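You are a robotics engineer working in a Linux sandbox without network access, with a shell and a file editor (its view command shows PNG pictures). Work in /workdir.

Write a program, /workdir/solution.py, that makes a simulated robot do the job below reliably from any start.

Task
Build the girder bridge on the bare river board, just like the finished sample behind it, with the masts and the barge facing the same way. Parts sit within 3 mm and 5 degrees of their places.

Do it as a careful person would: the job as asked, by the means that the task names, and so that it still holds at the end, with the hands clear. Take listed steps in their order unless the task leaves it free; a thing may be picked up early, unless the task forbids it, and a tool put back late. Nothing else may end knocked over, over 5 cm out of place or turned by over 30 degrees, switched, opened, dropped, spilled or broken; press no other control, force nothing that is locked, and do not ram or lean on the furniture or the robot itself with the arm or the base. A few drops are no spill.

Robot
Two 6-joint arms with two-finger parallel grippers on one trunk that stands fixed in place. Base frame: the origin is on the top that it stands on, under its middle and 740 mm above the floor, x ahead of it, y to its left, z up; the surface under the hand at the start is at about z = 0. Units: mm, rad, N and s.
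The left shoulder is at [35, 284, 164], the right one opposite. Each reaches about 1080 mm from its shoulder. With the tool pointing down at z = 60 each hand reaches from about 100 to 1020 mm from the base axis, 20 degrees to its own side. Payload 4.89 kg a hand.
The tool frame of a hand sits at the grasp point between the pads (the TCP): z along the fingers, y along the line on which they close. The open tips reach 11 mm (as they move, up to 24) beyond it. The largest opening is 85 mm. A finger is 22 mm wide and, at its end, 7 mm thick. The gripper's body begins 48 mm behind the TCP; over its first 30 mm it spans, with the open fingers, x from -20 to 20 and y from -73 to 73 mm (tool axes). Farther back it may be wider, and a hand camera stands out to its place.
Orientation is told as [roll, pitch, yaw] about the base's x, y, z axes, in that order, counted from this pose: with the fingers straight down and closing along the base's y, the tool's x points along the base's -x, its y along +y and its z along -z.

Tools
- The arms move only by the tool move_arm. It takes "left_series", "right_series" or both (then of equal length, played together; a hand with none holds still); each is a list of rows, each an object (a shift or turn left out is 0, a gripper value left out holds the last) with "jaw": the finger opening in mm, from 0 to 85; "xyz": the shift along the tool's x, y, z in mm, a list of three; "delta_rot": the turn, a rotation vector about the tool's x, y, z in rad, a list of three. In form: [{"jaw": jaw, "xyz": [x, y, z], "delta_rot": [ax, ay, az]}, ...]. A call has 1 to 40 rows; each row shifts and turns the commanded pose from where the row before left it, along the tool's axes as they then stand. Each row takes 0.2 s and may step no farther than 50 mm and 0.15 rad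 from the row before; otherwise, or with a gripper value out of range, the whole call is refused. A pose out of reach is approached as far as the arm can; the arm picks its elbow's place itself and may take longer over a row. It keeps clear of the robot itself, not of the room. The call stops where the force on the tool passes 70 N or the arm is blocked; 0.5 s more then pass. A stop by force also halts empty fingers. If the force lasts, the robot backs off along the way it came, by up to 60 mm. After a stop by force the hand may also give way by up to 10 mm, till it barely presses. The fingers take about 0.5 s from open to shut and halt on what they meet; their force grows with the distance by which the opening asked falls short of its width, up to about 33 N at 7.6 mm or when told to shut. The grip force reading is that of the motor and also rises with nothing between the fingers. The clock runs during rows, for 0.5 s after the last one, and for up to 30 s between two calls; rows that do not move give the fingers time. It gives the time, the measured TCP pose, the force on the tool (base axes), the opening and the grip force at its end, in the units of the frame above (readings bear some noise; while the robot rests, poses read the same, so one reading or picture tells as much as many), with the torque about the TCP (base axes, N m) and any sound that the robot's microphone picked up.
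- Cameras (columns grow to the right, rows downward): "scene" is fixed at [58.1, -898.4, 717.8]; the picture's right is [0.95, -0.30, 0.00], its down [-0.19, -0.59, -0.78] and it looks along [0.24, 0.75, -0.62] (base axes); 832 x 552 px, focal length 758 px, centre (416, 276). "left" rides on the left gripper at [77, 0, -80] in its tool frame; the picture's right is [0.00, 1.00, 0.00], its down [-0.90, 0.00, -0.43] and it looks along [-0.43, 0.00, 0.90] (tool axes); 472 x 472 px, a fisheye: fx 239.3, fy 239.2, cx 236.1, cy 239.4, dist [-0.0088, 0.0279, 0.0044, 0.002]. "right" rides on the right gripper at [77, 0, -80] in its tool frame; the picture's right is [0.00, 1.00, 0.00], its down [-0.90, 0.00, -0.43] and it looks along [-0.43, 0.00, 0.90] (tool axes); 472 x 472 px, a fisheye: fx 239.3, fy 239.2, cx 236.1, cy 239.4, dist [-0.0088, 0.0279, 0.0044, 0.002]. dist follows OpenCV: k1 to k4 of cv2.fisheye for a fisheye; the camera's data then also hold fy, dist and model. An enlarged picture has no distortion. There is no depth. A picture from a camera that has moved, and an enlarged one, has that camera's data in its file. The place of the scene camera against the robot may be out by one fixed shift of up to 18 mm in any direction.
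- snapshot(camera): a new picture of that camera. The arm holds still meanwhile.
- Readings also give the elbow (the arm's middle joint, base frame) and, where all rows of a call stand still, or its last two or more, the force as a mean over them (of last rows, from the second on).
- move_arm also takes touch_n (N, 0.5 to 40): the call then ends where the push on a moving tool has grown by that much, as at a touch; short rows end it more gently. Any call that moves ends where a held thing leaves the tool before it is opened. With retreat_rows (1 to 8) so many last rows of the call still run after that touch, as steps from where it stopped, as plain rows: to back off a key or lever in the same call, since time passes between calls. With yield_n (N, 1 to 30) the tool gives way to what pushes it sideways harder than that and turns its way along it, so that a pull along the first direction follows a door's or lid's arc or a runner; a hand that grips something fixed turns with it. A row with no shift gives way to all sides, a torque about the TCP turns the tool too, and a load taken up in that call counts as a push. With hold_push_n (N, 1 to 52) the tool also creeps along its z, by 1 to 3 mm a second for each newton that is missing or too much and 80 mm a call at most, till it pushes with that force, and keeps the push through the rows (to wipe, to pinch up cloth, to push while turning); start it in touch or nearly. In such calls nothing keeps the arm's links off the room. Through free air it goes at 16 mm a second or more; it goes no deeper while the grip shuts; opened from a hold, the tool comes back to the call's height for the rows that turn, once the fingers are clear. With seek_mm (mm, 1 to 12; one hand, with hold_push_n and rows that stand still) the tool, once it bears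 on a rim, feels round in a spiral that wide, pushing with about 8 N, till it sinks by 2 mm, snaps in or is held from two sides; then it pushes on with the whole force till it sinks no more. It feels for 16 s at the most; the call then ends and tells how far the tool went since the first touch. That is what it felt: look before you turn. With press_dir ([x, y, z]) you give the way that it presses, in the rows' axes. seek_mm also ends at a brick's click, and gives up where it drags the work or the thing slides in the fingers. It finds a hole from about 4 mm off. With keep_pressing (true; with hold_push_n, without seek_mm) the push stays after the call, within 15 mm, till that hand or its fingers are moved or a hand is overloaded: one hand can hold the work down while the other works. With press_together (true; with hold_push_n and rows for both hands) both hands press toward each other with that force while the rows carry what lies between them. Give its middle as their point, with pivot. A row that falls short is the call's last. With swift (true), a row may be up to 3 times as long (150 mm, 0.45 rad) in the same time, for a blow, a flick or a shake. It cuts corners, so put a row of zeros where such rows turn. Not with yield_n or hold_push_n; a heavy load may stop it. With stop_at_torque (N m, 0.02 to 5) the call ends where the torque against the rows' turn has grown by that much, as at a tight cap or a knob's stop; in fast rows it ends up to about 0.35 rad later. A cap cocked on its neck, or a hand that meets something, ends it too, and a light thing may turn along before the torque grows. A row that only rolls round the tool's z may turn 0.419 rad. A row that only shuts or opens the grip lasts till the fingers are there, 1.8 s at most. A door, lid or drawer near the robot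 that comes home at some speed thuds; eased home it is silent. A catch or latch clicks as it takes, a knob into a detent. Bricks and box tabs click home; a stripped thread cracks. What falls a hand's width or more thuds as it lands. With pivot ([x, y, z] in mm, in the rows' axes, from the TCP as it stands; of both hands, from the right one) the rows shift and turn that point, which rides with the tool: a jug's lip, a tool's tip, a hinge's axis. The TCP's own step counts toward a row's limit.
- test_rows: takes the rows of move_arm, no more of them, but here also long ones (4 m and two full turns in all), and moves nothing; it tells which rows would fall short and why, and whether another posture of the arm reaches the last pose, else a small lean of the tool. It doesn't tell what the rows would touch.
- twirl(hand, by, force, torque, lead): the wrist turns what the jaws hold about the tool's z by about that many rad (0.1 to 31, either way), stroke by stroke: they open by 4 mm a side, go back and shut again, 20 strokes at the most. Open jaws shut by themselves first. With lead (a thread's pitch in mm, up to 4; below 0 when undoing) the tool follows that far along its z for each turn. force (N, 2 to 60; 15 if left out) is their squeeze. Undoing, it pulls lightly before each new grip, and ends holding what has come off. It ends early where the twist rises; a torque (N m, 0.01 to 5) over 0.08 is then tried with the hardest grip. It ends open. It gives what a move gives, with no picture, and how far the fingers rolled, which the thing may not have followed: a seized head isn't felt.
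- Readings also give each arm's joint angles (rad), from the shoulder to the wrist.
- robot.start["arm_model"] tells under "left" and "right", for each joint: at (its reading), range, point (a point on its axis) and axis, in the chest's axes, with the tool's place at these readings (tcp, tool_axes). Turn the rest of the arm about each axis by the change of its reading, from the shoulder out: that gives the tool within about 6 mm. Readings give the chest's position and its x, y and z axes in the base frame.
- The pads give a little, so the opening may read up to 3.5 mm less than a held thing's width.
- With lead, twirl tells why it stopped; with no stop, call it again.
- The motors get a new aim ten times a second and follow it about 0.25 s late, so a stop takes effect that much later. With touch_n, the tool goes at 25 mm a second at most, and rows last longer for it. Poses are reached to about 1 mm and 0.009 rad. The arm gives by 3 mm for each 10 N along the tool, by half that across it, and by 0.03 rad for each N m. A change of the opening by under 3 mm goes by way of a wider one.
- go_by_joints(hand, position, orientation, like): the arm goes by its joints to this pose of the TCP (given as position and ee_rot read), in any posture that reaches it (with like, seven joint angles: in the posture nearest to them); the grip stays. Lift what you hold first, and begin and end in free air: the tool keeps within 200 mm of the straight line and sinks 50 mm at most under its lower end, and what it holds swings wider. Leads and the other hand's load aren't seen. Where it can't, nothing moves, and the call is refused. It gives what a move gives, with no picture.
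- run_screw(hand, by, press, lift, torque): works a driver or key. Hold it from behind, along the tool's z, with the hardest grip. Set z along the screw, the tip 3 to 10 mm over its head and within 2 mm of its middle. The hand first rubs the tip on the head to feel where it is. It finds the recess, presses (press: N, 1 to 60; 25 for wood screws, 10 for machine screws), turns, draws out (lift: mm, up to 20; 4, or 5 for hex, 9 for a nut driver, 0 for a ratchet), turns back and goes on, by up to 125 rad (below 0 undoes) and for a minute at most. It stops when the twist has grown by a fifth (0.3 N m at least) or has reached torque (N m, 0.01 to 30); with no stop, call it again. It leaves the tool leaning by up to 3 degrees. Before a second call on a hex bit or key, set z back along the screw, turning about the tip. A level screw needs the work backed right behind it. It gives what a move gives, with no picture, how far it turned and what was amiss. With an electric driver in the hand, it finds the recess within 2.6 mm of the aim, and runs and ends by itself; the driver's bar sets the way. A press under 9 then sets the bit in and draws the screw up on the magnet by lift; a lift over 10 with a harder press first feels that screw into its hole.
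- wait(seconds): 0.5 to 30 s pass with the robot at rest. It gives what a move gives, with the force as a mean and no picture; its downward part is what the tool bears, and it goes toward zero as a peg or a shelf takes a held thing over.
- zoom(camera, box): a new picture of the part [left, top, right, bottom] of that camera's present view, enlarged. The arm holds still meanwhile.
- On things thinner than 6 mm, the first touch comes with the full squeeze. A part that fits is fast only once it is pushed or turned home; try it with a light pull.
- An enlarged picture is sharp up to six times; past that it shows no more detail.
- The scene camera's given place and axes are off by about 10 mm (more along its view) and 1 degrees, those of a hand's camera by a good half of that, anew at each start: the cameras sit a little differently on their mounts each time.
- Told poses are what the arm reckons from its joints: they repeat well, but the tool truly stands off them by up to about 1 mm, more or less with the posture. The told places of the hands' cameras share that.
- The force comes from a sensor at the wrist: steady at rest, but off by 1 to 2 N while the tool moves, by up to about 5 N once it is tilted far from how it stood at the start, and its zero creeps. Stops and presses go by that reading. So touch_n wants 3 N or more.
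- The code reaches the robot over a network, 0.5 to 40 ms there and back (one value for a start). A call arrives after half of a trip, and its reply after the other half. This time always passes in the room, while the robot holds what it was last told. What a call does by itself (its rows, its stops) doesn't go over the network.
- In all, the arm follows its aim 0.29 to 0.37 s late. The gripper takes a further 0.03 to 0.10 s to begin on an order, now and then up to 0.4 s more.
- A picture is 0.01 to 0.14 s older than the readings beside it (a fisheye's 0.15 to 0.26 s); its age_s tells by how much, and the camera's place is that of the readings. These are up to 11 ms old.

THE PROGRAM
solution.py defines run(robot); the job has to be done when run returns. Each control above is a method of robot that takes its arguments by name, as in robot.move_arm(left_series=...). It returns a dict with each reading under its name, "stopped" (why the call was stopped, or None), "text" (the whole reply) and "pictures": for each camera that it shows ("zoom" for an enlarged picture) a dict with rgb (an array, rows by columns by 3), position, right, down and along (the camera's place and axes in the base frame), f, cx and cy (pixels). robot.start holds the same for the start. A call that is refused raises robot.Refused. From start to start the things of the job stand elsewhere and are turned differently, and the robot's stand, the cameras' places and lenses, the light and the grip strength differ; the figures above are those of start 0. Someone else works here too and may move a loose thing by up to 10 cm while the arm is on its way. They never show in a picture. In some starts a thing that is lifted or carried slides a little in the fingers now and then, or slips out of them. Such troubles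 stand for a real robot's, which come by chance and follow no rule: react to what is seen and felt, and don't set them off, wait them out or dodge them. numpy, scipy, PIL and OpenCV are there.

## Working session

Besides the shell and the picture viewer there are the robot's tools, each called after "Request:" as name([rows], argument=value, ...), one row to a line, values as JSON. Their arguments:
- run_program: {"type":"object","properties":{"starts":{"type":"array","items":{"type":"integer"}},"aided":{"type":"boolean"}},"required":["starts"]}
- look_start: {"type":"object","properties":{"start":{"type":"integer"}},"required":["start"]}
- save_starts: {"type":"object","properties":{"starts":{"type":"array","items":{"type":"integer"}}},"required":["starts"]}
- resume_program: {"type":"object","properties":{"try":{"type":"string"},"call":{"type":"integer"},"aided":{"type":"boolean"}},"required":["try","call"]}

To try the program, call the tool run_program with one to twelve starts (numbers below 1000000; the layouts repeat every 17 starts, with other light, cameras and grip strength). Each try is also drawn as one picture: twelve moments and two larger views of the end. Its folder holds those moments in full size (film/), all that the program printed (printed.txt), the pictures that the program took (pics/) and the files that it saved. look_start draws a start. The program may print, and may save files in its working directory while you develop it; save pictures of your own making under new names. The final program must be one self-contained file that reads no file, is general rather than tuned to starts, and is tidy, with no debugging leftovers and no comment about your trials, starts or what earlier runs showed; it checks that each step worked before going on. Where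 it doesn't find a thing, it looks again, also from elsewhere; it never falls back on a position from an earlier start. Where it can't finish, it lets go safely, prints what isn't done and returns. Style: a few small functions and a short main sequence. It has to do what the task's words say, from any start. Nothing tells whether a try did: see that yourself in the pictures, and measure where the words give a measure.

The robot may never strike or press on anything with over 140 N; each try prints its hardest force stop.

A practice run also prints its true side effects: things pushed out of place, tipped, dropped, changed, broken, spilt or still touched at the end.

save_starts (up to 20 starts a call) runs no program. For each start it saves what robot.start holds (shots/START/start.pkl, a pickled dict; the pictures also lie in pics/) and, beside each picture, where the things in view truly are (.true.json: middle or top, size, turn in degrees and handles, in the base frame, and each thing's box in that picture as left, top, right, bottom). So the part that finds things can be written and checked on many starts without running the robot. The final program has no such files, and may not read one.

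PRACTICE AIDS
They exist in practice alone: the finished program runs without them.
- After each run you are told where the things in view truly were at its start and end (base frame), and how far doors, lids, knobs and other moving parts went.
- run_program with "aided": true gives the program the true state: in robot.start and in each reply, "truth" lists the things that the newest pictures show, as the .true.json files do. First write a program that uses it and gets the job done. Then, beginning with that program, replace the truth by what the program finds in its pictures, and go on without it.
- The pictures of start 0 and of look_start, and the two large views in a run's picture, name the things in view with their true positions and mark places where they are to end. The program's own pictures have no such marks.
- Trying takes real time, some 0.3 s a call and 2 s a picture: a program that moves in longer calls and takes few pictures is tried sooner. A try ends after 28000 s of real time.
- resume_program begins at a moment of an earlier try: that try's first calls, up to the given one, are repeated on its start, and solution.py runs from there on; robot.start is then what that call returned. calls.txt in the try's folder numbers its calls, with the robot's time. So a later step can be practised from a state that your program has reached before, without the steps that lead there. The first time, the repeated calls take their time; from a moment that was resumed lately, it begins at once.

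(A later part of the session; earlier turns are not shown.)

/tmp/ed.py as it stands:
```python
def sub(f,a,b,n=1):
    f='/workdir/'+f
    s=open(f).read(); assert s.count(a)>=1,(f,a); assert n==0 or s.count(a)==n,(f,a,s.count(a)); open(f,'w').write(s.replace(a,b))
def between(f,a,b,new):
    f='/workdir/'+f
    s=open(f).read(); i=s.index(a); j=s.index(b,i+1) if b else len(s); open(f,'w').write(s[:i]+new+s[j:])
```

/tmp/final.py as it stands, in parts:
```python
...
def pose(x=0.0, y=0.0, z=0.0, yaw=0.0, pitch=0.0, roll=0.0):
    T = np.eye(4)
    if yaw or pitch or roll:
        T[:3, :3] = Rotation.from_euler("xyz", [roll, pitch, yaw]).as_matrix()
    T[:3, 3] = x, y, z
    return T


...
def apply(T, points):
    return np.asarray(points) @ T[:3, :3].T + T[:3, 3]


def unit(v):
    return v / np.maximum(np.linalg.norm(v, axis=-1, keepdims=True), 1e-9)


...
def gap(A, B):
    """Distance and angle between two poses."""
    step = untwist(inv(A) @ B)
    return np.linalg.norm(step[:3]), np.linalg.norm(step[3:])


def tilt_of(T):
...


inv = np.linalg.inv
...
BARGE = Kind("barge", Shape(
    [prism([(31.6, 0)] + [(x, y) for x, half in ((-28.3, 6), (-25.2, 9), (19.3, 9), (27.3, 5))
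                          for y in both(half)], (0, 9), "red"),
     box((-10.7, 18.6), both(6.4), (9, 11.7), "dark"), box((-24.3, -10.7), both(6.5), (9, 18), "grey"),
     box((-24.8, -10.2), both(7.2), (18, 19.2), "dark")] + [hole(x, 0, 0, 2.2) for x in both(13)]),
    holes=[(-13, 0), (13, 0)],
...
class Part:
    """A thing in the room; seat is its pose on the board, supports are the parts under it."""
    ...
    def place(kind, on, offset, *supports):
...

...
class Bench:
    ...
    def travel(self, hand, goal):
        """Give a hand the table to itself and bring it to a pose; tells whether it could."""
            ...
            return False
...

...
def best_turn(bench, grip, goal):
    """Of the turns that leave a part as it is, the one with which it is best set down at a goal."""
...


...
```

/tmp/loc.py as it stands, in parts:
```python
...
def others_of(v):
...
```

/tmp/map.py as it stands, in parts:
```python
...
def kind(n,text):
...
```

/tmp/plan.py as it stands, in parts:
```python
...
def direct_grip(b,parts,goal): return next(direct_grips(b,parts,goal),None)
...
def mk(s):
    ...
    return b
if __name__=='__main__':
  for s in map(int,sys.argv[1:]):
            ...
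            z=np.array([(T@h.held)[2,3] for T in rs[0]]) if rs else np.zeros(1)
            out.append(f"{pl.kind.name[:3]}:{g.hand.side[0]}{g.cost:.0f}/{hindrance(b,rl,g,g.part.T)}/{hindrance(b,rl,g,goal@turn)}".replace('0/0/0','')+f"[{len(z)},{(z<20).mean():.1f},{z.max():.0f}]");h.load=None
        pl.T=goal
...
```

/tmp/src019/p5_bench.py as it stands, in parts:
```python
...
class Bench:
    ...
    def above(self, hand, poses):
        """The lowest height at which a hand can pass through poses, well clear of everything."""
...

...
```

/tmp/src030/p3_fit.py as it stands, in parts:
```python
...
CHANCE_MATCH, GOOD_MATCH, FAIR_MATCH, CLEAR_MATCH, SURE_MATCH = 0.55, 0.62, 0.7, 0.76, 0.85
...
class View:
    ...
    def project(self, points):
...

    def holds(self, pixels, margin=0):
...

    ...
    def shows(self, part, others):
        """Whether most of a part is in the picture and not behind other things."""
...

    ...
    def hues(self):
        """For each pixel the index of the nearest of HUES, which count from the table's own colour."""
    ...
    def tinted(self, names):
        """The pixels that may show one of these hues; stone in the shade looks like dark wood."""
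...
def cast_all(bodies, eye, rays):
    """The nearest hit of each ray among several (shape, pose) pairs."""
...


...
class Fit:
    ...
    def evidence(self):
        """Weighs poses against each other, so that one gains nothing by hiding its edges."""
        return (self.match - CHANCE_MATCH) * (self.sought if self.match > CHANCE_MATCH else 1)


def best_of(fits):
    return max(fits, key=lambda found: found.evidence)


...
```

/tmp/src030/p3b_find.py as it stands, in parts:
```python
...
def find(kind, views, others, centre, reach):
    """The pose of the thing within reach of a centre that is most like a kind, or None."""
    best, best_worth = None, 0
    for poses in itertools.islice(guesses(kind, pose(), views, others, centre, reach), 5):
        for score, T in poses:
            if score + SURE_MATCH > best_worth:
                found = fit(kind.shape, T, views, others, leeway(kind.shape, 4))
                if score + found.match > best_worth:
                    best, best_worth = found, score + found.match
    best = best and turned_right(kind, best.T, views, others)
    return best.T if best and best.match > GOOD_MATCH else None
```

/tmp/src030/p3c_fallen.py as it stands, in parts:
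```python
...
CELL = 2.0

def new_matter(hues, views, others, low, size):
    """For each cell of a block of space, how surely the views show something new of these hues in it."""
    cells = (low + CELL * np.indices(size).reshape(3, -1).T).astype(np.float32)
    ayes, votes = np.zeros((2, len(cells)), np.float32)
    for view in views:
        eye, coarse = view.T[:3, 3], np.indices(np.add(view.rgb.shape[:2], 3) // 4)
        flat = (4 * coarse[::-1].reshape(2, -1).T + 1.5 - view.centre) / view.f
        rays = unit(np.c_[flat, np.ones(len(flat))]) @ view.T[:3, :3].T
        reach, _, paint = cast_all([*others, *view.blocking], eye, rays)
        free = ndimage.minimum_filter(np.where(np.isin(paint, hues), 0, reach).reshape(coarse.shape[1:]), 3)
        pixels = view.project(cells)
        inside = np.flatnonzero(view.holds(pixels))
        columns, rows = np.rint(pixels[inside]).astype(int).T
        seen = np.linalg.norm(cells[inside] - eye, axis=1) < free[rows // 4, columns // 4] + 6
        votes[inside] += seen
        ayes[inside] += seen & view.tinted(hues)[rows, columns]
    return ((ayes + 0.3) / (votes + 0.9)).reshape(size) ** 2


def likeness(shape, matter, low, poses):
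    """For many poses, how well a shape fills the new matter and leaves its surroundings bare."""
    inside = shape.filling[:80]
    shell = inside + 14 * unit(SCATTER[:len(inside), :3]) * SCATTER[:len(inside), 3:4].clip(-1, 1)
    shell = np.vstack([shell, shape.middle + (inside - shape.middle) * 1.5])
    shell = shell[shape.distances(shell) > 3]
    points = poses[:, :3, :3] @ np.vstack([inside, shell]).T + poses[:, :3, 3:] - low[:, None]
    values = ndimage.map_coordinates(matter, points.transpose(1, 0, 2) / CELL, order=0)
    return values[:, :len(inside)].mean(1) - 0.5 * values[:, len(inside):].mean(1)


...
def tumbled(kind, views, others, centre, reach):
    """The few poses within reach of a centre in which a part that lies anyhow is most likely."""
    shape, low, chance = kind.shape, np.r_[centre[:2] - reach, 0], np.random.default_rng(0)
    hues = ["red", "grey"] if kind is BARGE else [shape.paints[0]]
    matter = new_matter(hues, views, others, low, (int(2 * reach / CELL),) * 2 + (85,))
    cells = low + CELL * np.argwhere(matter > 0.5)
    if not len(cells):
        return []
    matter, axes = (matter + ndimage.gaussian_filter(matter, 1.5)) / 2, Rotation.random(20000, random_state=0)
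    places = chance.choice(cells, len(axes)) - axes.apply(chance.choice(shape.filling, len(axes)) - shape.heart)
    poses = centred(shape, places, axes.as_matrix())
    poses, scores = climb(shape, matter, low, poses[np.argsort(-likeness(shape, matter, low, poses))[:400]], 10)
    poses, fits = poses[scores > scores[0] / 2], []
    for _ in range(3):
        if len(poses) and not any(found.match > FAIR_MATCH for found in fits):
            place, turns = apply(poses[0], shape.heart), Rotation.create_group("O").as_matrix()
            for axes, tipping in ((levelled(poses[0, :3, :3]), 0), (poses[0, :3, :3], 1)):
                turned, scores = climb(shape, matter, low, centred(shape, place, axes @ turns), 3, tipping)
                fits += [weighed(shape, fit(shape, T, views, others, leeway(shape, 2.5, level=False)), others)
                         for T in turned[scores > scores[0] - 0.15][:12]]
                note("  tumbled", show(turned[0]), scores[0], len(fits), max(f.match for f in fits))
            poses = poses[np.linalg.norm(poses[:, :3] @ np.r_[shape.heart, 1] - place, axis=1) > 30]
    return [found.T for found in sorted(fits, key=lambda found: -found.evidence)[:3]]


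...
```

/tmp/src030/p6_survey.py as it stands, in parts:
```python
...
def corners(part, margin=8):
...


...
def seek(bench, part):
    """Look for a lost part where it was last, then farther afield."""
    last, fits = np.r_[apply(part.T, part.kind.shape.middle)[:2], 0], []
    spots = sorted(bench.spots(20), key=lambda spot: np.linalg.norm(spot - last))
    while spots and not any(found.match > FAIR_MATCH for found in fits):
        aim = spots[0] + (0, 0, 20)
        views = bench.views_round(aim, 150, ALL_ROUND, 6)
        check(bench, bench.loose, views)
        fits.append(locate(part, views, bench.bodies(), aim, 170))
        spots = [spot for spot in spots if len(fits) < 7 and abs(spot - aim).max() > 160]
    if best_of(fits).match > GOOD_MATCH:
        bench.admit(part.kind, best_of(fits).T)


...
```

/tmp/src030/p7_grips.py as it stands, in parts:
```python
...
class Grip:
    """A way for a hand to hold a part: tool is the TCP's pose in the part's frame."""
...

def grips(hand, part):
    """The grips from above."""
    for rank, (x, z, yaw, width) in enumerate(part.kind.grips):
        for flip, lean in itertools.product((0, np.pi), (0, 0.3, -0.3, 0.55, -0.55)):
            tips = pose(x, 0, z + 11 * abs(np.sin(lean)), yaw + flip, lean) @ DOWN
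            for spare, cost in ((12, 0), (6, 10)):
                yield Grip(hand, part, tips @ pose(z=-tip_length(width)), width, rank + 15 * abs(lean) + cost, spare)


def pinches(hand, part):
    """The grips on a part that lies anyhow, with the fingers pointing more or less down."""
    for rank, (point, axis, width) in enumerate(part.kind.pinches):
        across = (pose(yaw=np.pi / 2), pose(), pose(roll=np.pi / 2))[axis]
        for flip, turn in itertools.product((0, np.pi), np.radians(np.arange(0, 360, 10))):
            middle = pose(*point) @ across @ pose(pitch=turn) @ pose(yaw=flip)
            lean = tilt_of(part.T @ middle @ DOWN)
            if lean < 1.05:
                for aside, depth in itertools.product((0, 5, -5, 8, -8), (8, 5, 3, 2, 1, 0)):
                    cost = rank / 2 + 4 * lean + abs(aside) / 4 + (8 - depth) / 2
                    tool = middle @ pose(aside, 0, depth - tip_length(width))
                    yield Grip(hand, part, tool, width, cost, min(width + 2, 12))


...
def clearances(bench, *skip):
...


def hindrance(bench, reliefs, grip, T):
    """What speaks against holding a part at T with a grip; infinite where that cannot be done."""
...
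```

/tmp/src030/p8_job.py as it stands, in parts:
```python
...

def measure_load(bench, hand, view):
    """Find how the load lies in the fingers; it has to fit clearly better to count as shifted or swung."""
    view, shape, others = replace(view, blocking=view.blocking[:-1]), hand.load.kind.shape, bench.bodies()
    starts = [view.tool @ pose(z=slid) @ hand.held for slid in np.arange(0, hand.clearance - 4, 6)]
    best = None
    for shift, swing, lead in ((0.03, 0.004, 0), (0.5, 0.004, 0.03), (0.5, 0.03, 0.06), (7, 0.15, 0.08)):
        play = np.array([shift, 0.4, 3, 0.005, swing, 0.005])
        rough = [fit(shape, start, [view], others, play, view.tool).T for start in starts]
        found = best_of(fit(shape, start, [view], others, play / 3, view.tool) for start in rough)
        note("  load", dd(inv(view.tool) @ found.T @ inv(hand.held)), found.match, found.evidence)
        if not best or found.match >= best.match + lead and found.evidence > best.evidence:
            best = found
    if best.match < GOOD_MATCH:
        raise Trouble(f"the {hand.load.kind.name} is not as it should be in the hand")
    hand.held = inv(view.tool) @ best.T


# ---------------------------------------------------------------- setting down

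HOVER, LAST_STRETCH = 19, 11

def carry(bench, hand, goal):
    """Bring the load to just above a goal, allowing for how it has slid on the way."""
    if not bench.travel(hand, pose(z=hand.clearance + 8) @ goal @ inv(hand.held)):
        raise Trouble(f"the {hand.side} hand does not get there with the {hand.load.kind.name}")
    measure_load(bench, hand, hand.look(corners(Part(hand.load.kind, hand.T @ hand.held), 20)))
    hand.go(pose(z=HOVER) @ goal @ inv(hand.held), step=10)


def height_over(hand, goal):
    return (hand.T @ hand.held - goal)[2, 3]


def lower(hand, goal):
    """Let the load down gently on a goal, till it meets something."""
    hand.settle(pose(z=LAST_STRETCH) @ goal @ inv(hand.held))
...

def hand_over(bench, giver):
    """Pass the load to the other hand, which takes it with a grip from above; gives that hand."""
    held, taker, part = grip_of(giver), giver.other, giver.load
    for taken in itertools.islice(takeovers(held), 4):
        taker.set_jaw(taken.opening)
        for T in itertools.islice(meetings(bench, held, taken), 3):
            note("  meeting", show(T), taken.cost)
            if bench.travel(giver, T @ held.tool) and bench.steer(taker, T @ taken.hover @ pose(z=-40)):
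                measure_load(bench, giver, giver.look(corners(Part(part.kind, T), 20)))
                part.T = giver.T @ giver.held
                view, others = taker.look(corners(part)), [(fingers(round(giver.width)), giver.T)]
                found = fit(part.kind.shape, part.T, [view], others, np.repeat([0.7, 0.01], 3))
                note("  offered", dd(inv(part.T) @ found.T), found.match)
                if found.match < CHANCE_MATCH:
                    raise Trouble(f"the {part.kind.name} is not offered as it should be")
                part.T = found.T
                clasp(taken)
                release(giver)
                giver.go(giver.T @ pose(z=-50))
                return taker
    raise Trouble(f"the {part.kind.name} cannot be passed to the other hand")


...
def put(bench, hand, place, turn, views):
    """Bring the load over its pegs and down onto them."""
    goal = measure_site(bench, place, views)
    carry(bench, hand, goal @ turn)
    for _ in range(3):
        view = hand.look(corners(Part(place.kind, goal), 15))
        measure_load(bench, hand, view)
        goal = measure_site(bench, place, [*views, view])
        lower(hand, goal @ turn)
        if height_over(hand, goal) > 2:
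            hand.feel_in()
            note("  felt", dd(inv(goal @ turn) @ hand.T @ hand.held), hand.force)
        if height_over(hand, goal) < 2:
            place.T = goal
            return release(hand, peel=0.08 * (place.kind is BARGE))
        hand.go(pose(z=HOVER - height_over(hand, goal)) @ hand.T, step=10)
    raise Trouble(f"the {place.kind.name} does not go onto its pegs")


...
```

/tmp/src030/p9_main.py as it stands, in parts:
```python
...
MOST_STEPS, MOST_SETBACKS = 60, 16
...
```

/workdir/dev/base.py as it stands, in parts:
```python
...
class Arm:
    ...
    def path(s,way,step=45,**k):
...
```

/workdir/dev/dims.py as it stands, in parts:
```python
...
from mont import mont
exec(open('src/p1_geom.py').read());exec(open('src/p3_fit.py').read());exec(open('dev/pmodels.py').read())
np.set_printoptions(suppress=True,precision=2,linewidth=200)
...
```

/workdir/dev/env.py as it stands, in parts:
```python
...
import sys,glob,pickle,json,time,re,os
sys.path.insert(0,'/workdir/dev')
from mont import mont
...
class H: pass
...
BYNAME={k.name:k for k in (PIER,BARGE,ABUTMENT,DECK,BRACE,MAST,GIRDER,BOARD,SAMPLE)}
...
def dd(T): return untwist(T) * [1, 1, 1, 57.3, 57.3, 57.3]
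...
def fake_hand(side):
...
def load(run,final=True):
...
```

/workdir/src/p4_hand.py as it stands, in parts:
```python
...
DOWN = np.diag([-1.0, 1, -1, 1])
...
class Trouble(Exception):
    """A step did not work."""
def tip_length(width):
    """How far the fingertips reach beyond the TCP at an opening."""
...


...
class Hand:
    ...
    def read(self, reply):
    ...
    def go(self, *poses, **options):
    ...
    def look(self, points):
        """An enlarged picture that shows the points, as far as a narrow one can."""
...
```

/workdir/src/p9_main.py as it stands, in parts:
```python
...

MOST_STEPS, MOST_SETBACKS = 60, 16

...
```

View /tmp/v.png

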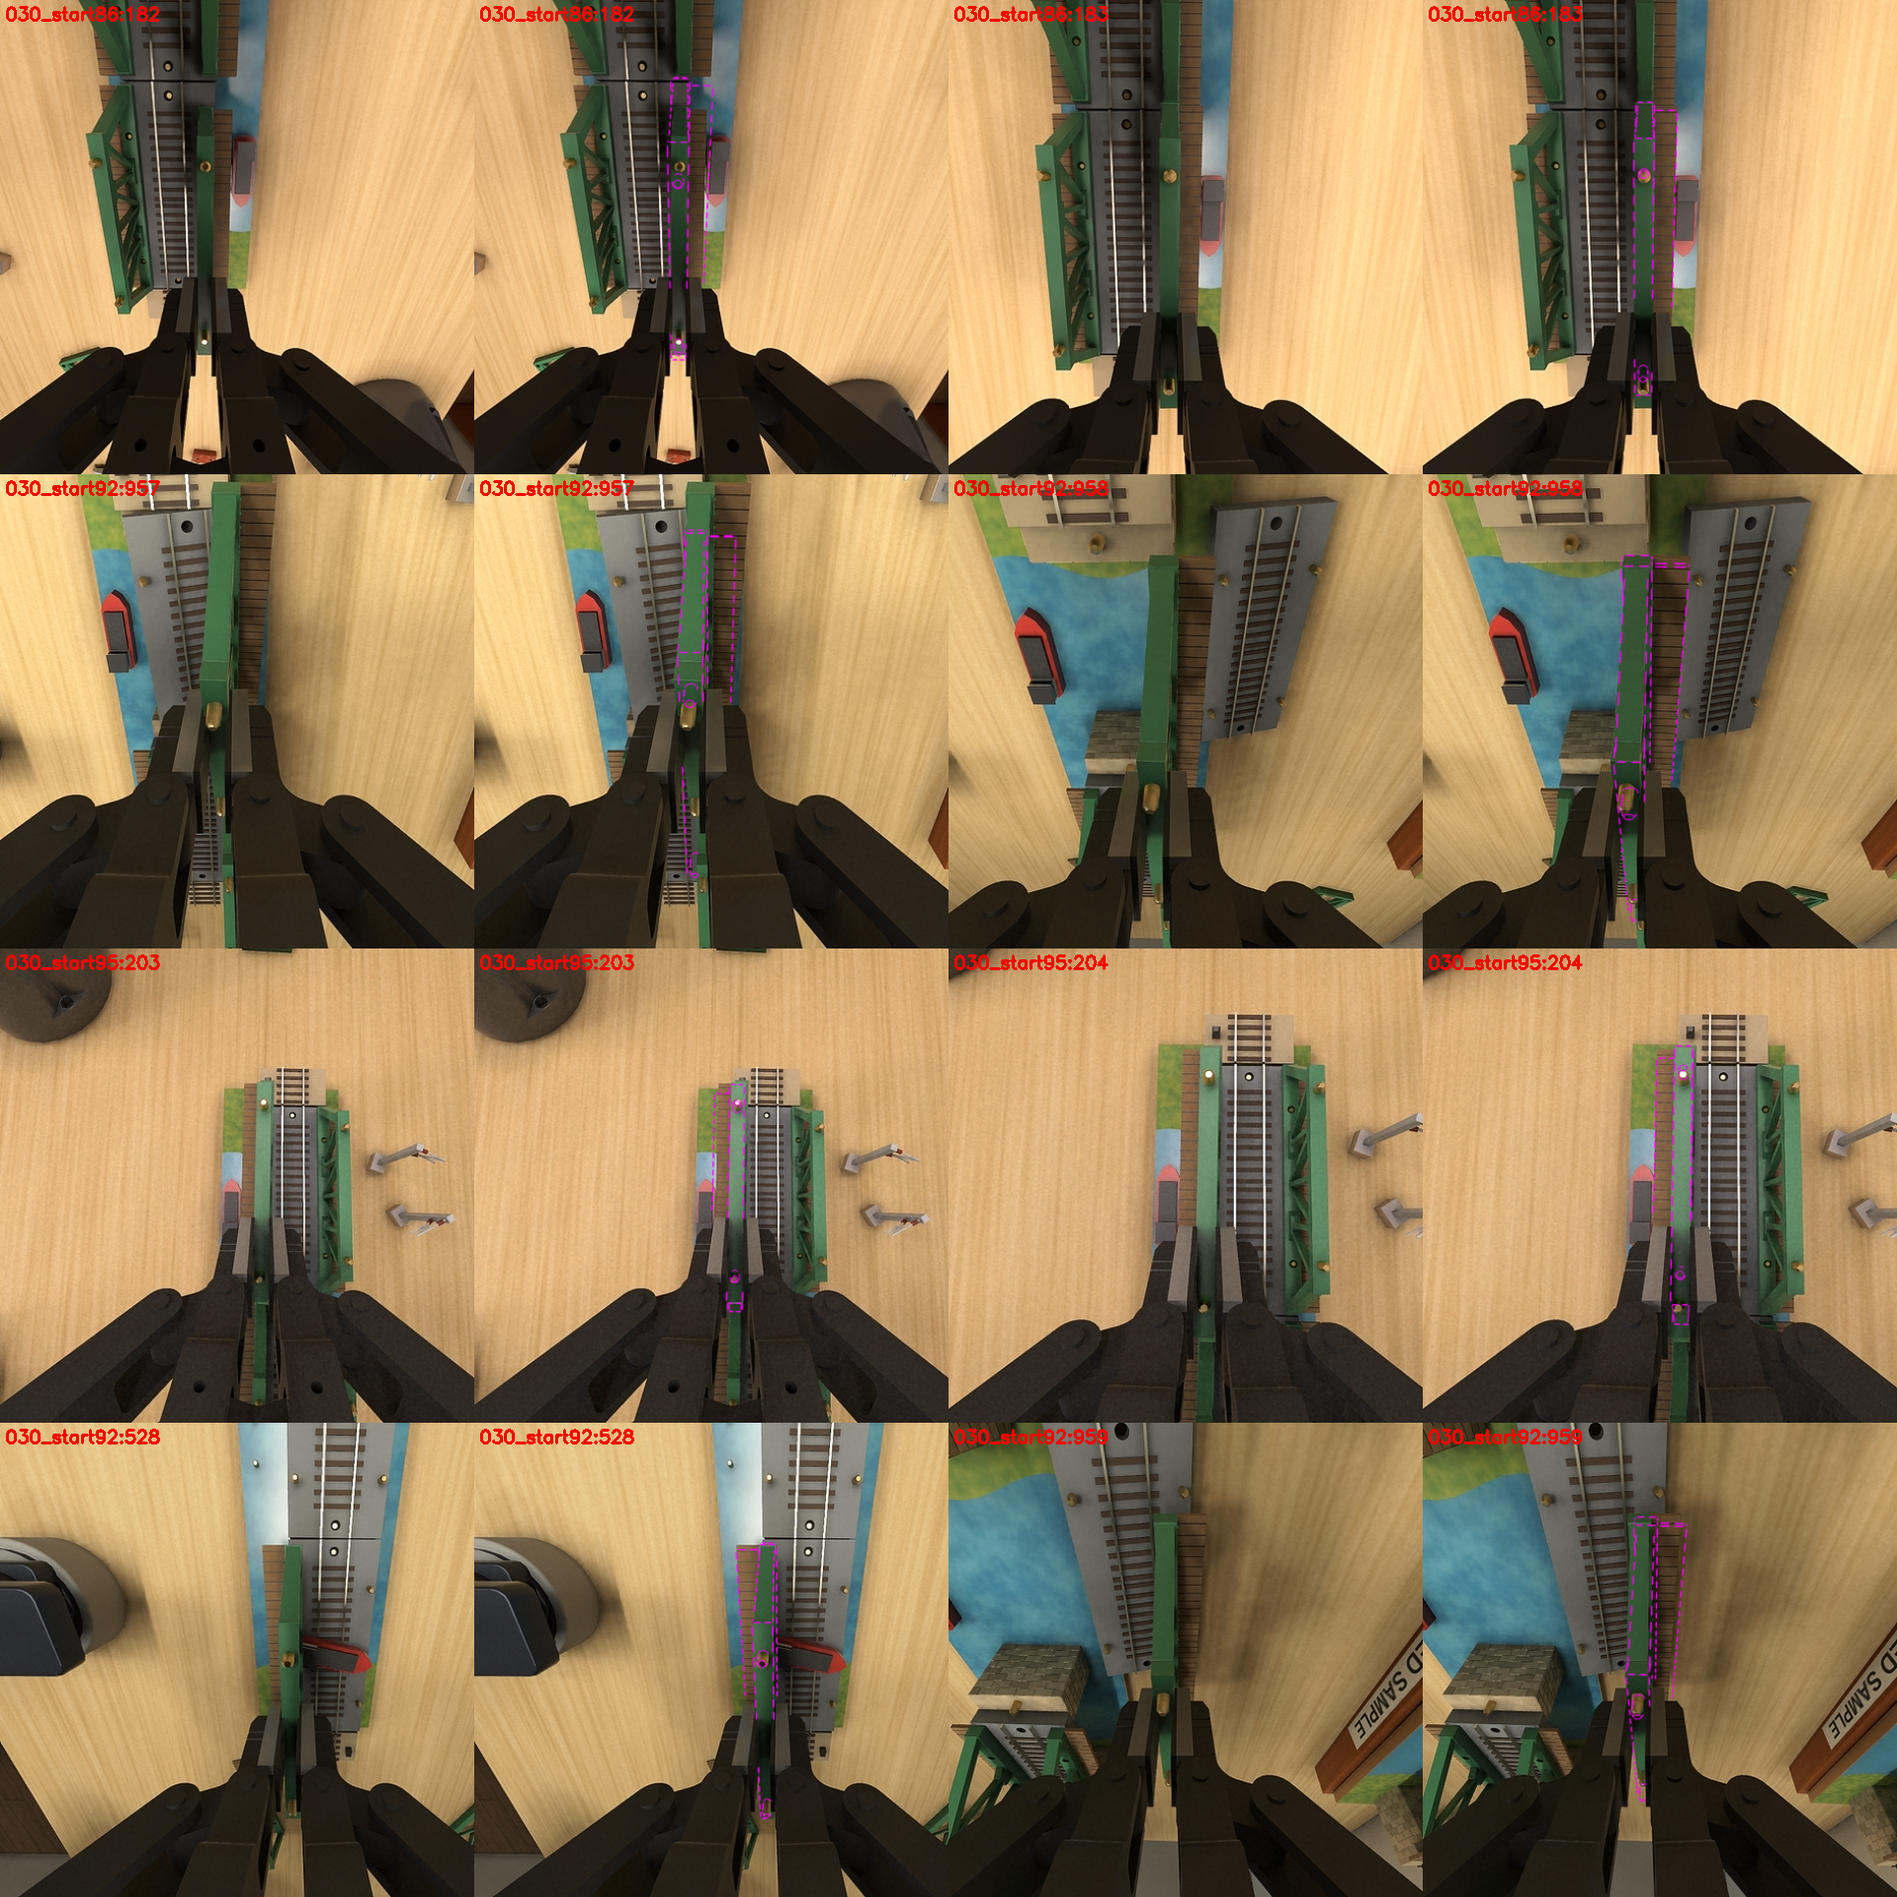

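```bash
cd /workdir; cat > /tmp/e1.py <<'EOF'
exec(open('/tmp/ed.py').read())
# a: hues of known things
between('src/p3c_fallen.py','def new_matter','def likeness','''def new_matter(hues, views, others, low, size):
    """For each cell of a block of space, how surely the views show something new of these hues in it.

    A pixel tells nothing where a known thing has the first of the hues, or the one that the pixel shows.
    """
    cells = (low + CELL * np.indices(size).reshape(3, -1).T).astype(np.float32)
    ayes, votes = np.zeros((2, len(cells)), np.float32)
    for view in views:
        eye, coarse = view.T[:3, 3], np.indices(np.add(view.rgb.shape[:2], 3) // 4)
        flat = (4 * coarse[::-1].reshape(2, -1).T + 1.5 - view.centre) / view.f
        rays = unit(np.c_[flat, np.ones(len(flat))]) @ view.T[:3, :3].T
        reach, _, paint = cast_all([*others, *view.blocking], eye, rays)
        pixels = view.project(cells)
        inside = np.flatnonzero(view.holds(pixels))
        columns, rows = np.rint(pixels[inside]).astype(int).T
        ranges, seen = np.linalg.norm(cells[inside] - eye, axis=1), True
        for hue in hues:
            free = ndimage.minimum_filter(np.where(paint == hue, 0, reach).reshape(coarse.shape[1:]), 3)
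            concerned = hue == hues[0] or view.tinted([hue])[rows, columns]
            seen &= ~(concerned & (ranges > free[rows // 4, columns // 4] + 6))
        votes[inside] += seen
        ayes[inside] += seen & view.tinted(hues)[rows, columns]
    return ((ayes + 0.3) / (votes + 0.9)).reshape(size) ** 2


''')
# b: enough edges
sub('src/p3_fit.py','''        return (self.match - CHANCE_MATCH) * (self.sought if self.match > CHANCE_MATCH else 1)
''','''        return (self.match - CHANCE_MATCH) * (self.sought if self.match > CHANCE_MATCH else 1)

    def beats(self, match):
        """Whether the match is better than this, and rests on enough edges not to be mere chance."""
        return self.match > match and self.evidence > 8
''')
sub('src/p3b_find.py','best and best.match > GOOD_MATCH','best and best.beats(GOOD_MATCH)')
sub('src/p3c_fallen.py','found.match > FAIR_MATCH','found.beats(FAIR_MATCH)')
sub('src/p6_survey.py','found.match > FAIR_MATCH','found.beats(FAIR_MATCH)')
sub('src/p6_survey.py','best_of(fits).match > GOOD_MATCH','best_of(fits).beats(GOOD_MATCH)')
# c: grips
sub('src/p7_grips.py','''    """The grips from above."""
''','''    """The grips from above, the pads centred on their point; off its middle a part is apt to swing."""
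''')
sub('src/p7_grips.py','''            tips = pose(x, 0, z + 11 * abs(np.sin(lean)), yaw + flip, lean) @ DOWN
            for spare, cost in ((12, 0), (6, 10)):
                yield Grip(hand, part, tips @ pose(z=-tip_length(width)), width, rank + 15 * abs(lean) + cost, spare)
''','''            tips = pose(x, 0, z, yaw + flip) @ pose(-10 * np.sin(lean), 0, 11 * abs(np.sin(lean)), 0, lean) @ DOWN
            tool, cost = tips @ pose(z=-tip_length(width)), rank + abs(x) / 5 + 15 * abs(lean)
            yield Grip(hand, part, tool, width, cost)
            yield Grip(hand, part, tool, width, cost + 10, spare=6)
''')
# d: slides go with gravity
sub('src/p8_job.py','''    starts = [view.tool @ pose(z=slid) @ hand.held for slid in np.arange(0, hand.clearance - 4, 6)]
''','''    downhill = view.tool @ pose(pitch=np.arctan2(-view.tool[2, 0], -view.tool[2, 2]))
    starts = [pose(*slid * downhill[:3, 2]) @ view.tool @ hand.held for slid in np.arange(0, hand.clearance - 4, 6)]
''')
sub('src/p8_job.py','others, play, view.tool).T','others, play, downhill).T')
sub('src/p8_job.py','play / 3, view.tool)','play / 3, downhill)')
# e: a swung part is gripped anew
between('src/p8_job.py','def carry','def height_over','''def carry(bench, hand, goal):
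    """Bring the load above a goal and see how it lies; gives the angle by which it has swung on the way."""
    held = hand.held
    if not bench.travel(hand, pose(z=hand.clearance + 8) @ goal @ inv(held)):
        raise Trouble(f"the {hand.side} hand does not get there with the {hand.load.kind.name}")
    measure_load(bench, hand, hand.look(corners(Part(hand.load.kind, hand.T @ held), 20)))
    return gap(held, hand.held)[1]


def hover(hand, goal):
    hand.go(pose(z=HOVER) @ goal @ inv(hand.held), step=10)


''')
sub('src/p8_job.py','''    carry(bench, hand, goal)
    lower''','''    carry(bench, hand, goal)
    hover(hand, goal)
    lower''')
sub('src/p8_job.py','''    carry(bench, hand, goal @ turn)
''','''    if carry(bench, hand, goal @ turn) > 0.1:
        raise Trouble(f"the {place.kind.name} has swung in the fingers")
    hover(hand, goal @ turn)
''')
sub('src/p9_main.py','MOST_STEPS, MOST_SETBACKS = 60, 16','MOST_STEPS, MOST_SETBACKS = 80, 20')
EOF
python /tmp/e1.py; cat > /tmp/t1.py <<'EOF'
exec(open('/workdir/dev/env.py').read())
h=fake_hand('right')
for g in list(grips(h,Part(BARGE,pose())))[60:70:2]+list(grips(h,Part(BARGE,pose())))[70:80:2]:
    tip=apply(g.tool,[(x,0,tip_length(g.width)) for x in (-11,0,11)]+[(0,0,tip_length(g.width)-10)]); print(round(g.cost,1),tip[:,1:].round(1).tolist())
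T=pose(0,0,0,.7,.4)@DOWN; d=T@pose(pitch=np.arctan2(-T[2,0],-T[2,2])); print(d[:3,:3].round(2))
EOF
python /tmp/t1.py
cat > /tmp/t2.py <<'EOF'
import sys; sys.path.insert(0,'/tmp'); sys.path.insert(0,'/workdir/dev')
import env; from env import *
from loc import others_of
new=env.measure_load
src=open('/tmp/src030/p8_job.py').read(); src=src[src.index('def measure_load'):src.index('# ---------------------------------------------------------------- setting down')]
exec(src.replace('def measure_load','def old_measure'),env.__dict__); old=env.old_measure
for run in sys.argv[1:]:
    V,_=load(run)
    for i,v in enumerate(V):
        if v.log.get('past') and tilt_of(v.tool@DOWN)>0.15 and v.who in('carry','hand_over'):
            n,T=v.log['past'][0];out=[]
            for fn in (old,new):
                h=fake_hand(v.hand.side);h.load=Part(BYNAME[n]);h.held=H0=inv(v.tool)@T;h.width=v.log['width'];b=H();b.bodies=lambda:[x for x in others_of(v) if gap(x[1],T)[0]>1]
                log=[];env.note=lambda *a:log.append(a[2])
                try: fn(b,h,v)
                except Trouble: out.append('TROUBLE')
                d=dd(inv(T)@v.tool@h.held);out.append(f'[{d[0]:.1f} {d[1]:.1f} {d[2]:.1f} {np.linalg.norm(d[3:]):.1f}d] '+'/'.join(f'{m:.2f}' for m in log))
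            print(run[4:],i,n,v.who,f'{tilt_of(v.tool@DOWN):.2f}',*out,flush=True);v.rgb=v.file
EOF
export OMP_NUM_THREADS=1 OPENBLAS_NUM_THREADS=1
(timeout 500 python /tmp/t2.py $(cd runs; ls -d 030_*) > /tmp/sA.txt 2>&1 & timeout 500 python /tmp/t2.py $(cd runs; ls -d 021_* 019_*) > /tmp/sB.txt 2>&1; wait); cat /tmp/sA.txt /tmp/sB.txt
```

```text
3.3 [[11.0, 1.2], [0.0, 1.2], [-11.0, 1.2], [0.0, 11.2]]
7.8 [[7.6, 1.2], [-3.0, 4.5], [-13.5, 7.7], [-0.0, 14.0]]
7.8 [[13.5, 7.7], [3.0, 4.5], [-7.6, 1.2], [0.0, 14.0]]
11.6 [[4.2, 1.2], [-5.2, 6.9], [-14.6, 12.7], [0.0, 15.5]]
11.6 [[14.6, 12.7], [5.2, 6.9], [-4.2, 1.2], [0.0, 15.5]]
3.3 [[-11.0, 1.2], [0.0, 1.2], [11.0, 1.2], [0.0, 11.2]]
7.8 [[-7.6, 1.2], [3.0, 4.5], [13.5, 7.7], [0.0, 14.0]]
7.8 [[-13.5, 7.7], [-3.0, 4.5], [7.6, 1.2], [-0.0, 14.0]]
11.6 [[-4.2, 1.2], [5.2, 6.9], [14.6, 12.7], [0.0, 15.5]]
11.6 [[-14.6, 12.7], [-5.2, 6.9], [4.2, 1.2], [0.0, 15.5]]
[[-0.76 -0.64 -0.  ]
 [-0.64  0.76 -0.  ]
 [ 0.    0.   -1.  ]]
start100 73 abutment carry 0.30 [0.0 0.7 0.1 0.1d] 0.87/0.87/0.87/0.87 [0.0 0.7 0.1 0.1d] 0.87/0.87/0.88/0.87
start79 176 brace carry 0.30 [0.8 0.1 -0.0 0.1d] 0.86/0.98/0.98/0.98 [0.8 0.1 -0.0 0.1d] 0.91/0.98/0.98/0.98
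start82 64 abutment carry 0.30 [-0.1 -0.4 -6.8 0.7d] 0.74/0.83/0.86/0.86 [-0.5 -0.4 -6.6 0.6d] 0.82/0.83/0.86/0.86
start82 153 brace carry 0.30 [-0.0 -0.3 0.0 0.2d] 0.89/0.90/0.90/0.90 [-0.1 -0.3 0.2 0.2d] 0.90/0.90/0.90/0.90
start86 102 deck carry 0.30 [-0.2 -0.0 -0.3 0.3d] 0.97/0.98/0.98/0.98 [-0.2 -0.0 -0.2 0.4d] 0.97/0.98/0.98/0.98
start86 184 girder carry 0.19 [0.4 -0.3 -1.2 0.2d] 0.90/0.90/0.94/0.93 [0.4 -0.3 -1.4 0.3d] 0.90/0.90/0.93/0.92
start91 73 barge carry 0.31 [-0.1 0.4 0.5 0.2d] 0.88/0.89/0.88/0.90 [0.0 0.4 0.7 0.2d] 0.87/0.89/0.88/0.90
start92 677 girder hand_over 0.79 [0.0 0.0 -0.4 0.3d] 0.87/0.89/0.89/0.89 [0.0 0.0 -0.4 0.3d] 0.87/0.89/0.89/0.89
start92 929 barge carry 0.30 [-0.3 0.1 0.1 0.1d] 0.86/0.86/0.87/0.87 [-0.3 0.1 0.2 0.1d] 0.86/0.86/0.87/0.87
start92 959 girder carry 0.32 [1.6 2.2 -6.1 4.7d] 0.76/0.78/0.82/0.88 [1.7 2.2 -6.7 5.1d] 0.74/0.78/0.77/0.87
start92 1027 girder hand_over 0.79 [-0.1 -0.1 0.1 0.5d] 0.77/0.77/0.77/0.77 [-0.1 -0.1 0.1 0.5d] 0.77/0.77/0.77/0.77
start95 76 pier carry 1.05 [0.4 -0.1 -0.0 0.3d] 0.88/0.91/0.92/0.92 [0.4 -0.1 -0.1 0.2d] 0.75/0.91/0.92/0.92
start95 203 girder carry 0.56 [-8.2 1.1 -12.8 0.7d] 0.76/0.77/0.80/0.80 [0.1 1.4 0.9 1.0d] 0.81/0.77/0.79/0.81
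start95 265 girder hand_over 0.79 [-0.4 -3.9 -0.0 3.8d] 0.63/0.73/0.91/0.92 [-0.4 -4.0 -0.0 3.8d] 0.63/0.73/0.91/0.92
start95 309 barge hand_over 0.81 [-0.3 -0.9 -2.6 3.8d] 0.53/0.63/0.78/0.80 [-0.3 -0.9 -2.5 3.7d] 0.55/0.62/0.78/0.80
start95 450 barge carry 0.56 [-0.4 0.7 -0.2 0.3d] 0.78/0.83/0.87/0.88 [-0.5 0.1 -0.3 1.2d] 0.81/0.83/0.87/0.87
start56 158 girder hand_over 0.79 [-0.0 0.0 -0.1 0.2d] 0.85/0.85/0.85/0.85 [-0.0 0.1 -0.1 0.2d] 0.85/0.85/0.85/0.85
start56 186 girder hand_over 0.79 [-1.0 -0.3 -0.2 0.5d] 0.77/0.82/0.82/0.82 [-1.0 -0.3 -0.2 0.5d] 0.77/0.82/0.82/0.82
start57 73 barge carry 0.29 [0.0 -0.4 0.1 0.1d] 0.84/0.84/0.85/0.86 [0.0 -0.4 0.1 0.1d] 0.84/0.84/0.85/0.85
start57 206 girder hand_over 0.78 [0.7 -0.5 0.2 1.1d] 0.78/0.83/0.84/0.84 [0.7 -0.5 0.2 1.1d] 0.79/0.83/0.84/0.84
start58 188 girder hand_over 0.78 [-0.0 -0.6 -0.3 0.1d] 0.90/0.90/0.90/0.90 [0.0 -0.6 -0.3 0.1d] 0.90/0.90/0.90/0.90
start58 286 mast carry 1.04 [-0.2 -0.1 0.2 0.1d] 0.94/0.94/0.94/0.94 [0.0 -0.2 -0.3 0.0d] 0.94/0.94/0.94/0.94
start58 305 mast carry 0.30 [0.1 0.3 -0.3 0.3d] 0.93/0.93/0.93/0.94 [0.1 0.3 -0.2 0.2d] 0.93/0.93/0.93/0.93
start59 120 barge carry 0.35 [-0.2 0.1 0.4 0.6d] 0.82/0.82/0.84/0.83 [-0.2 -0.1 0.3 0.6d] 0.82/0.82/0.84/0.84
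start59 169 barge carry 0.30 [-0.9 -0.6 0.1 0.1d] 0.84/0.90/0.90/0.89 [-0.9 -0.6 0.3 0.1d] 0.82/0.88/0.89/0.88
start60 187 girder hand_over 0.79 [0.3 0.2 0.7 0.7d] 0.83/0.84/0.84/0.84 [0.3 0.3 0.7 0.7d] 0.84/0.84/0.84/0.84
start60 225 girder hand_over 0.78 [0.1 -0.5 0.3 0.4d] 0.89/0.90/0.90/0.90 [0.1 -0.5 0.3 0.4d] 0.89/0.90/0.90/0.90
start60 272 brace hand_over 1.57 [0.5 -0.8 -0.3 0.3d] 0.86/0.92/0.92/0.92 [0.5 -0.8 -0.1 0.3d] 0.90/0.92/0.92/0.92
start60 324 mast carry 0.31 [0.2 0.4 0.4 0.3d] 0.85/0.85/0.85/0.85 [0.2 0.3 0.3 0.3d] 0.85/0.85/0.85/0.85
start62 86 abutment carry 0.35 [-0.1 0.4 -0.2 0.4d] 0.90/0.91/0.91/0.91 [-0.2 0.4 -0.4 0.5d] 0.91/0.91/0.91/0.91
start62 249 brace carry 0.30 [0.8 -0.4 -0.1 0.3d] 0.78/0.84/0.84/0.84 [0.7 -0.4 -0.1 0.3d] 0.79/0.84/0.84/0.84
start64 198 mast carry 1.05 [0.1 0.2 -0.0 0.2d] 0.86/0.86/0.86/0.86 [0.1 0.1 0.0 0.2d] 0.86/0.86/0.86/0.86
start64 233 mast carry 1.05 [-0.3 0.0 0.2 0.1d] 0.86/0.87/0.87/0.87 [-0.1 -0.0 -0.3 0.1d] 0.87/0.87/0.87/0.87
start65 65 abutment carry 0.30 [-0.0 -0.1 0.0 0.2d] 0.88/0.90/0.90/0.89 [-0.0 -0.1 0.0 0.2d] 0.88/0.90/0.89/0.90
start65 239 girder hand_over 0.79 [0.0 -0.6 0.2 0.3d] 0.79/0.80/0.80/0.80 [-0.0 -0.6 0.2 0.3d] 0.79/0.80/0.80/0.80
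start65 280 brace carry 0.30 [-0.0 -0.0 0.2 0.3d] 0.88/0.88/0.89/0.89 [-0.1 -0.0 0.3 0.3d] 0.89/0.88/0.89/0.89
start66 73 abutment carry 0.30 [0.1 -0.5 0.3 0.2d] 0.93/0.94/0.94/0.94 [0.2 -0.5 0.4 0.2d] 0.94/0.94/0.94/0.94
start67 68 mast carry 0.52 [0.1 -0.1 0.3 0.1d] 0.96/0.90/0.90/0.80 [-0.0 -0.1 0.2 0.1d] 0.96/0.96/0.90/0.78
start67 90 mast hand_over 0.56 [0.0 -0.3 0.0 0.2d] 0.86/0.86/0.86/0.86 [0.0 -0.3 -0.0 0.2d] 0.86/0.86/0.86/0.86
start67 92 mast carry 0.54 [0.1 -0.2 -0.4 0.1d] 0.93/0.93/0.94/0.94 [0.0 -0.1 -2.4 0.1d] 0.92/0.93/0.94/0.94
start67 121 brace hand_over 1.50 [0.1 -0.1 -1.0 0.9d] 0.86/0.88/0.88/0.88 [-0.7 -0.1 -0.3 1.0d] 0.88/0.88/0.88/0.88
start67 129 girder hand_over 0.78 [-0.0 0.1 -0.3 0.1d] 0.81/0.82/0.82/0.82 [-0.0 0.1 -0.3 0.1d] 0.81/0.82/0.82/0.82
start67 171 pier carry 0.70 [-0.3 0.0 -0.3 0.2d] 0.93/0.94/0.94/0.94 [-0.1 0.0 -0.2 0.2d] 0.91/0.93/0.93/0.94
start67 194 abutment carry 0.52 [-0.3 0.0 -0.4 0.2d] 0.86/0.86/0.88/0.89 [-0.1 0.0 -0.3 0.2d] 0.86/0.86/0.89/0.89
start67 217 barge hand_over 0.78 [0.1 -0.4 0.0 0.4d] 0.74/0.77/0.77/0.77 [0.1 -0.4 0.0 0.4d] 0.74/0.77/0.77/0.77
start67 241 girder hand_over 0.79 [0.8 0.4 0.1 0.5d] 0.67/0.74/0.75/0.75 [0.8 0.4 0.1 0.5d] 0.68/0.74/0.75/0.75
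start69 103 barge hand_over 0.79 [-0.1 0.6 0.4 0.4d] 0.90/0.90/0.90/0.90 [0.1 0.5 0.4 0.4d] 0.90/0.90/0.90/0.90
start69 105 barge carry 0.30 [-0.0 0.1 -0.2 0.3d] 0.96/0.96/0.96/0.97 [0.0 0.1 -0.3 0.3d] 0.96/0.97/0.97/0.95
start69 152 deck carry 0.30 [0.1 -0.1 0.3 0.1d] 0.93/0.93/0.93/0.93 [-0.0 -0.2 0.2 0.1d] 0.93/0.93/0.93/0.93
start69 178 girder carry 0.18 [-0.1 -0.3 0.3 0.3d] 0.92/0.92/0.92/0.92 [-0.1 -0.3 0.2 0.3d] 0.92/0.92/0.92/0.92
start71 159 girder carry 0.56 [0.1 0.3 0.2 0.3d] 0.89/0.88/0.85/0.88 [0.0 0.4 0.4 0.2d] 0.88/0.90/0.90/0.90
start74 93 barge carry 0.30 [0.0 0.2 -0.0 0.1d] 0.86/0.86/0.86/0.86 [0.0 0.2 -0.0 0.1d] 0.86/0.86/0.86/0.86
start75 179 girder hand_over 0.79 [-0.0 -0.0 -0.2 0.2d] 0.91/0.91/0.91/0.91 [-0.0 -0.0 -0.2 0.2d] 0.91/0.91/0.91/0.91
start75 237 brace hand_over 1.52 [-1.2 -0.5 -0.0 0.2d] 0.80/0.91/0.91/0.91 [-1.2 -0.5 -0.1 0.2d] 0.90/0.91/0.91/0.91
start78 140 deck carry 0.30 [-0.2 0.3 -0.0 0.2d] 0.99/1.00/1.00/1.00 [-0.2 0.3 -0.1 0.2d] 0.99/1.00/1.00/1.00
start78 210 girder hand_over 0.78 [-0.6 -0.5 -0.1 0.2d] 0.79/0.85/0.85/0.85 [-0.6 -0.5 -0.1 0.2d] 0.79/0.85/0.85/0.85
start83 73 abutment carry 0.30 [-0.0 -0.2 0.2 0.1d] 0.86/0.87/0.87/0.88 [0.0 -0.2 0.2 0.1d] 0.87/0.87/0.87/0.89
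```

```bash
cd /workdir; export OMP_NUM_THREADS=1 OPENBLAS_NUM_THREADS=1
cat > /tmp/plan2.py <<'EOF'
exec(open('/tmp/plan.py').read().split("if __name__")[0])
newg=grips
src=open('/tmp/src030/p7_grips.py').read(); exec(src[src.index('def grips('):src.index('def pinches')]); oldg=grips
def desc(b,g,goal):
    rl=clearances(b,g.part);turn=best_turn(b,g,goal);tip=apply(g.tool,(0,0,tip_length(g.width)-10))
    s=f"{g.hand.side[0]}"+(f"x{tip[0]:.0f}" if abs(tip[0])>6 else '')+(f"L{tilt_of(g.tool@DOWN):.1f}" if tilt_of(g.tool@DOWN)>.1 else '')+('n' if g.spare<12 else '')+('W' if g.part.kind is BARGE and g.width>30 else '')
    h=hindrance(b,rl,g,g.part.T),hindrance(b,rl,g,goal@turn)
    return s+(f"/{h[0]}/{h[1]}" if any(h) else '')
for s in map(int,sys.argv[1:]):
  for name,grips in (('old',oldg),('new',newg)):
    b=mk(s);out=[]
    for pl in b.places:
        goal=b.board.T@pl.seat
        g=direct_grip(b,[p for p in b.loose if p.kind is pl.kind],goal)
        if g is None:
            out.append(pl.kind.name[:3]+':NONE');b.loose.remove([p for p in b.loose if p.kind is pl.kind][0])
        else:
            out.append(pl.kind.name[:3]+':'+desc(b,g,goal));b.active=g.hand;b.loose.remove(g.part)
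        pl.T=goal
    pl=b.places[3];goal,pl.T=pl.T,None;late=[]
    for yaw in (0,1.57,3.14,-1.57):
        p=Part(BARGE,pose(b.board.T[0,3]+150,b.board.T[1,3],0,yaw));b.loose=[p];g=direct_grip(b,[p],goal);late.append(g and desc(b,g,goal))
    print(s,name,' '.join(o for o in out if len(o)>5),'| late barge',*late,flush=True)
EOF
(timeout 570 python /tmp/plan2.py 0 1 2 3 4 5 6 7 8 > /tmp/sA.txt 2>&1 & timeout 570 python /tmp/plan2.py 9 10 11 12 13 14 15 16 > /tmp/sB.txt 2>&1; wait); cat /tmp/sA.txt /tmp/sB.txt
```

```text
0 old bar:lx-14/0/3 dec:l/3/0 bra:r/3/0 | late barge None None None None
0 new bar:lx-14/0/3 dec:l/3/0 bra:r/3/0 | late barge None None None None
1 old bar:l/0/3 dec:lx-22/3/0 | late barge rL0.5W/0/12 None lL0.5W/0/12 rL0.5W/0/12
1 new bar:l/0/3 dec:lx-22/3/0 | late barge None None None None
2 old bar:l/0/3 dec:lx-22 | late barge lL0.5W/0/12 None lL0.5W/0/12 lL0.5W/0/12
2 new bar:l/0/3 | late barge None None None None
3 old bar:r/12/3 | late barge rL0.5W/0/12 None lL0.5W/0/12 rL0.5W/0/12
3 new bar:r/12/3 | late barge None None None None
4 old abu:r/0/3 bar:r/0/3 dec:rx22 | late barge rL0.5W/0/12 None rL0.5W/0/12 rL0.5W/0/12
4 new abu:r/0/3 bar:r/0/3 dec:r/3/0 | late barge None None None None
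5 old bar:r/3/3 dec:rx-22/12/0 gir:rx-20 | late barge lL0.5W/0/12 None lL0.5W/0/12 lL0.5W/0/12
5 new bar:r/3/3 dec:rL0.3/12/0 | late barge None None None None
6 old bar:rL0.3/0/3 dec:rx-22 | late barge None None None None
6 new bar:rL0.3/0/3 dec:r/3/0 | late barge None None None None
7 old bar:l/12/3 dec:lx22/3/0 gir:rx20 | late barge lL0.5W/0/12 None lL0.5W/0/12 lL0.5W/0/12
7 new bar:l/12/3 dec:lL0.3/3/0 gir:rx20 | late barge None None None None
8 old pie:l/3/0 bar:r/3/3 gir:r/3/0 | late barge lL0.5W/0/12 None lL0.5W/0/12 lL0.5W/0/12
8 new pie:l/3/0 bar:r/3/3 gir:r/3/0 | late barge None None None None
9 old bar:l/0/3 | late barge lL0.5W/0/12 None lL0.5W/0/12 lL0.5W/0/12
9 new bar:l/0/3 | late barge None None None None
10 old bar:lx-14/3/3 dec:l/12/0 gir:rx-20 | late barge rL0.5W/0/12 None None rL0.5W/0/12
10 new bar:lx-14/3/3 dec:l/12/0 gir:rx-20 | late barge None None None None
11 old pie:l/3/0 bar:l/0/3 dec:lx22/3/0 bra:lL0.3 | late barge lL0.5W/0/12 None lL0.5W/0/12 lL0.5W/0/12
11 new pie:l/3/0 bar:l/0/3 dec:lL0.3/3/0 bra:lL0.3 | late barge None None None None
12 old bar:l/0/3 dec:l/12/0 gir:lx-20 | late barge lL0.5W/0/12 None lL0.5W/0/12 lL0.5W/0/12
12 new bar:l/0/3 dec:l/12/0 | late barge None None None None
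13 old bar:rx11/0/3 dec:r/12/0 gir:lx-20 | late barge rL0.5W/0/12 None rL0.5W/0/12 rL0.5W/0/12
13 new bar:r/3/3 dec:r/12/0 gir:rL0.3 | late barge None None None None
14 old abu:lL0.3 bar:l/0/3 bra:rL0.3 | late barge None None None None
14 new abu:lL0.3 bar:l/0/3 bra:rL0.3 | late barge None None None None
15 old abu:lL0.3 bar:lL0.3/3/3 | late barge rL0.5W/0/12 None lL0.5W/0/12 rL0.5W/0/12
15 new abu:lL0.3 bar:lL0.3/3/3 | late barge None None None None
16 old bar:r/0/3 | late barge lL0.5W/0/12 None lL0.5W/0/12 lL0.5W/0/12
16 new bar:r/0/3 | late barge None None None None
```

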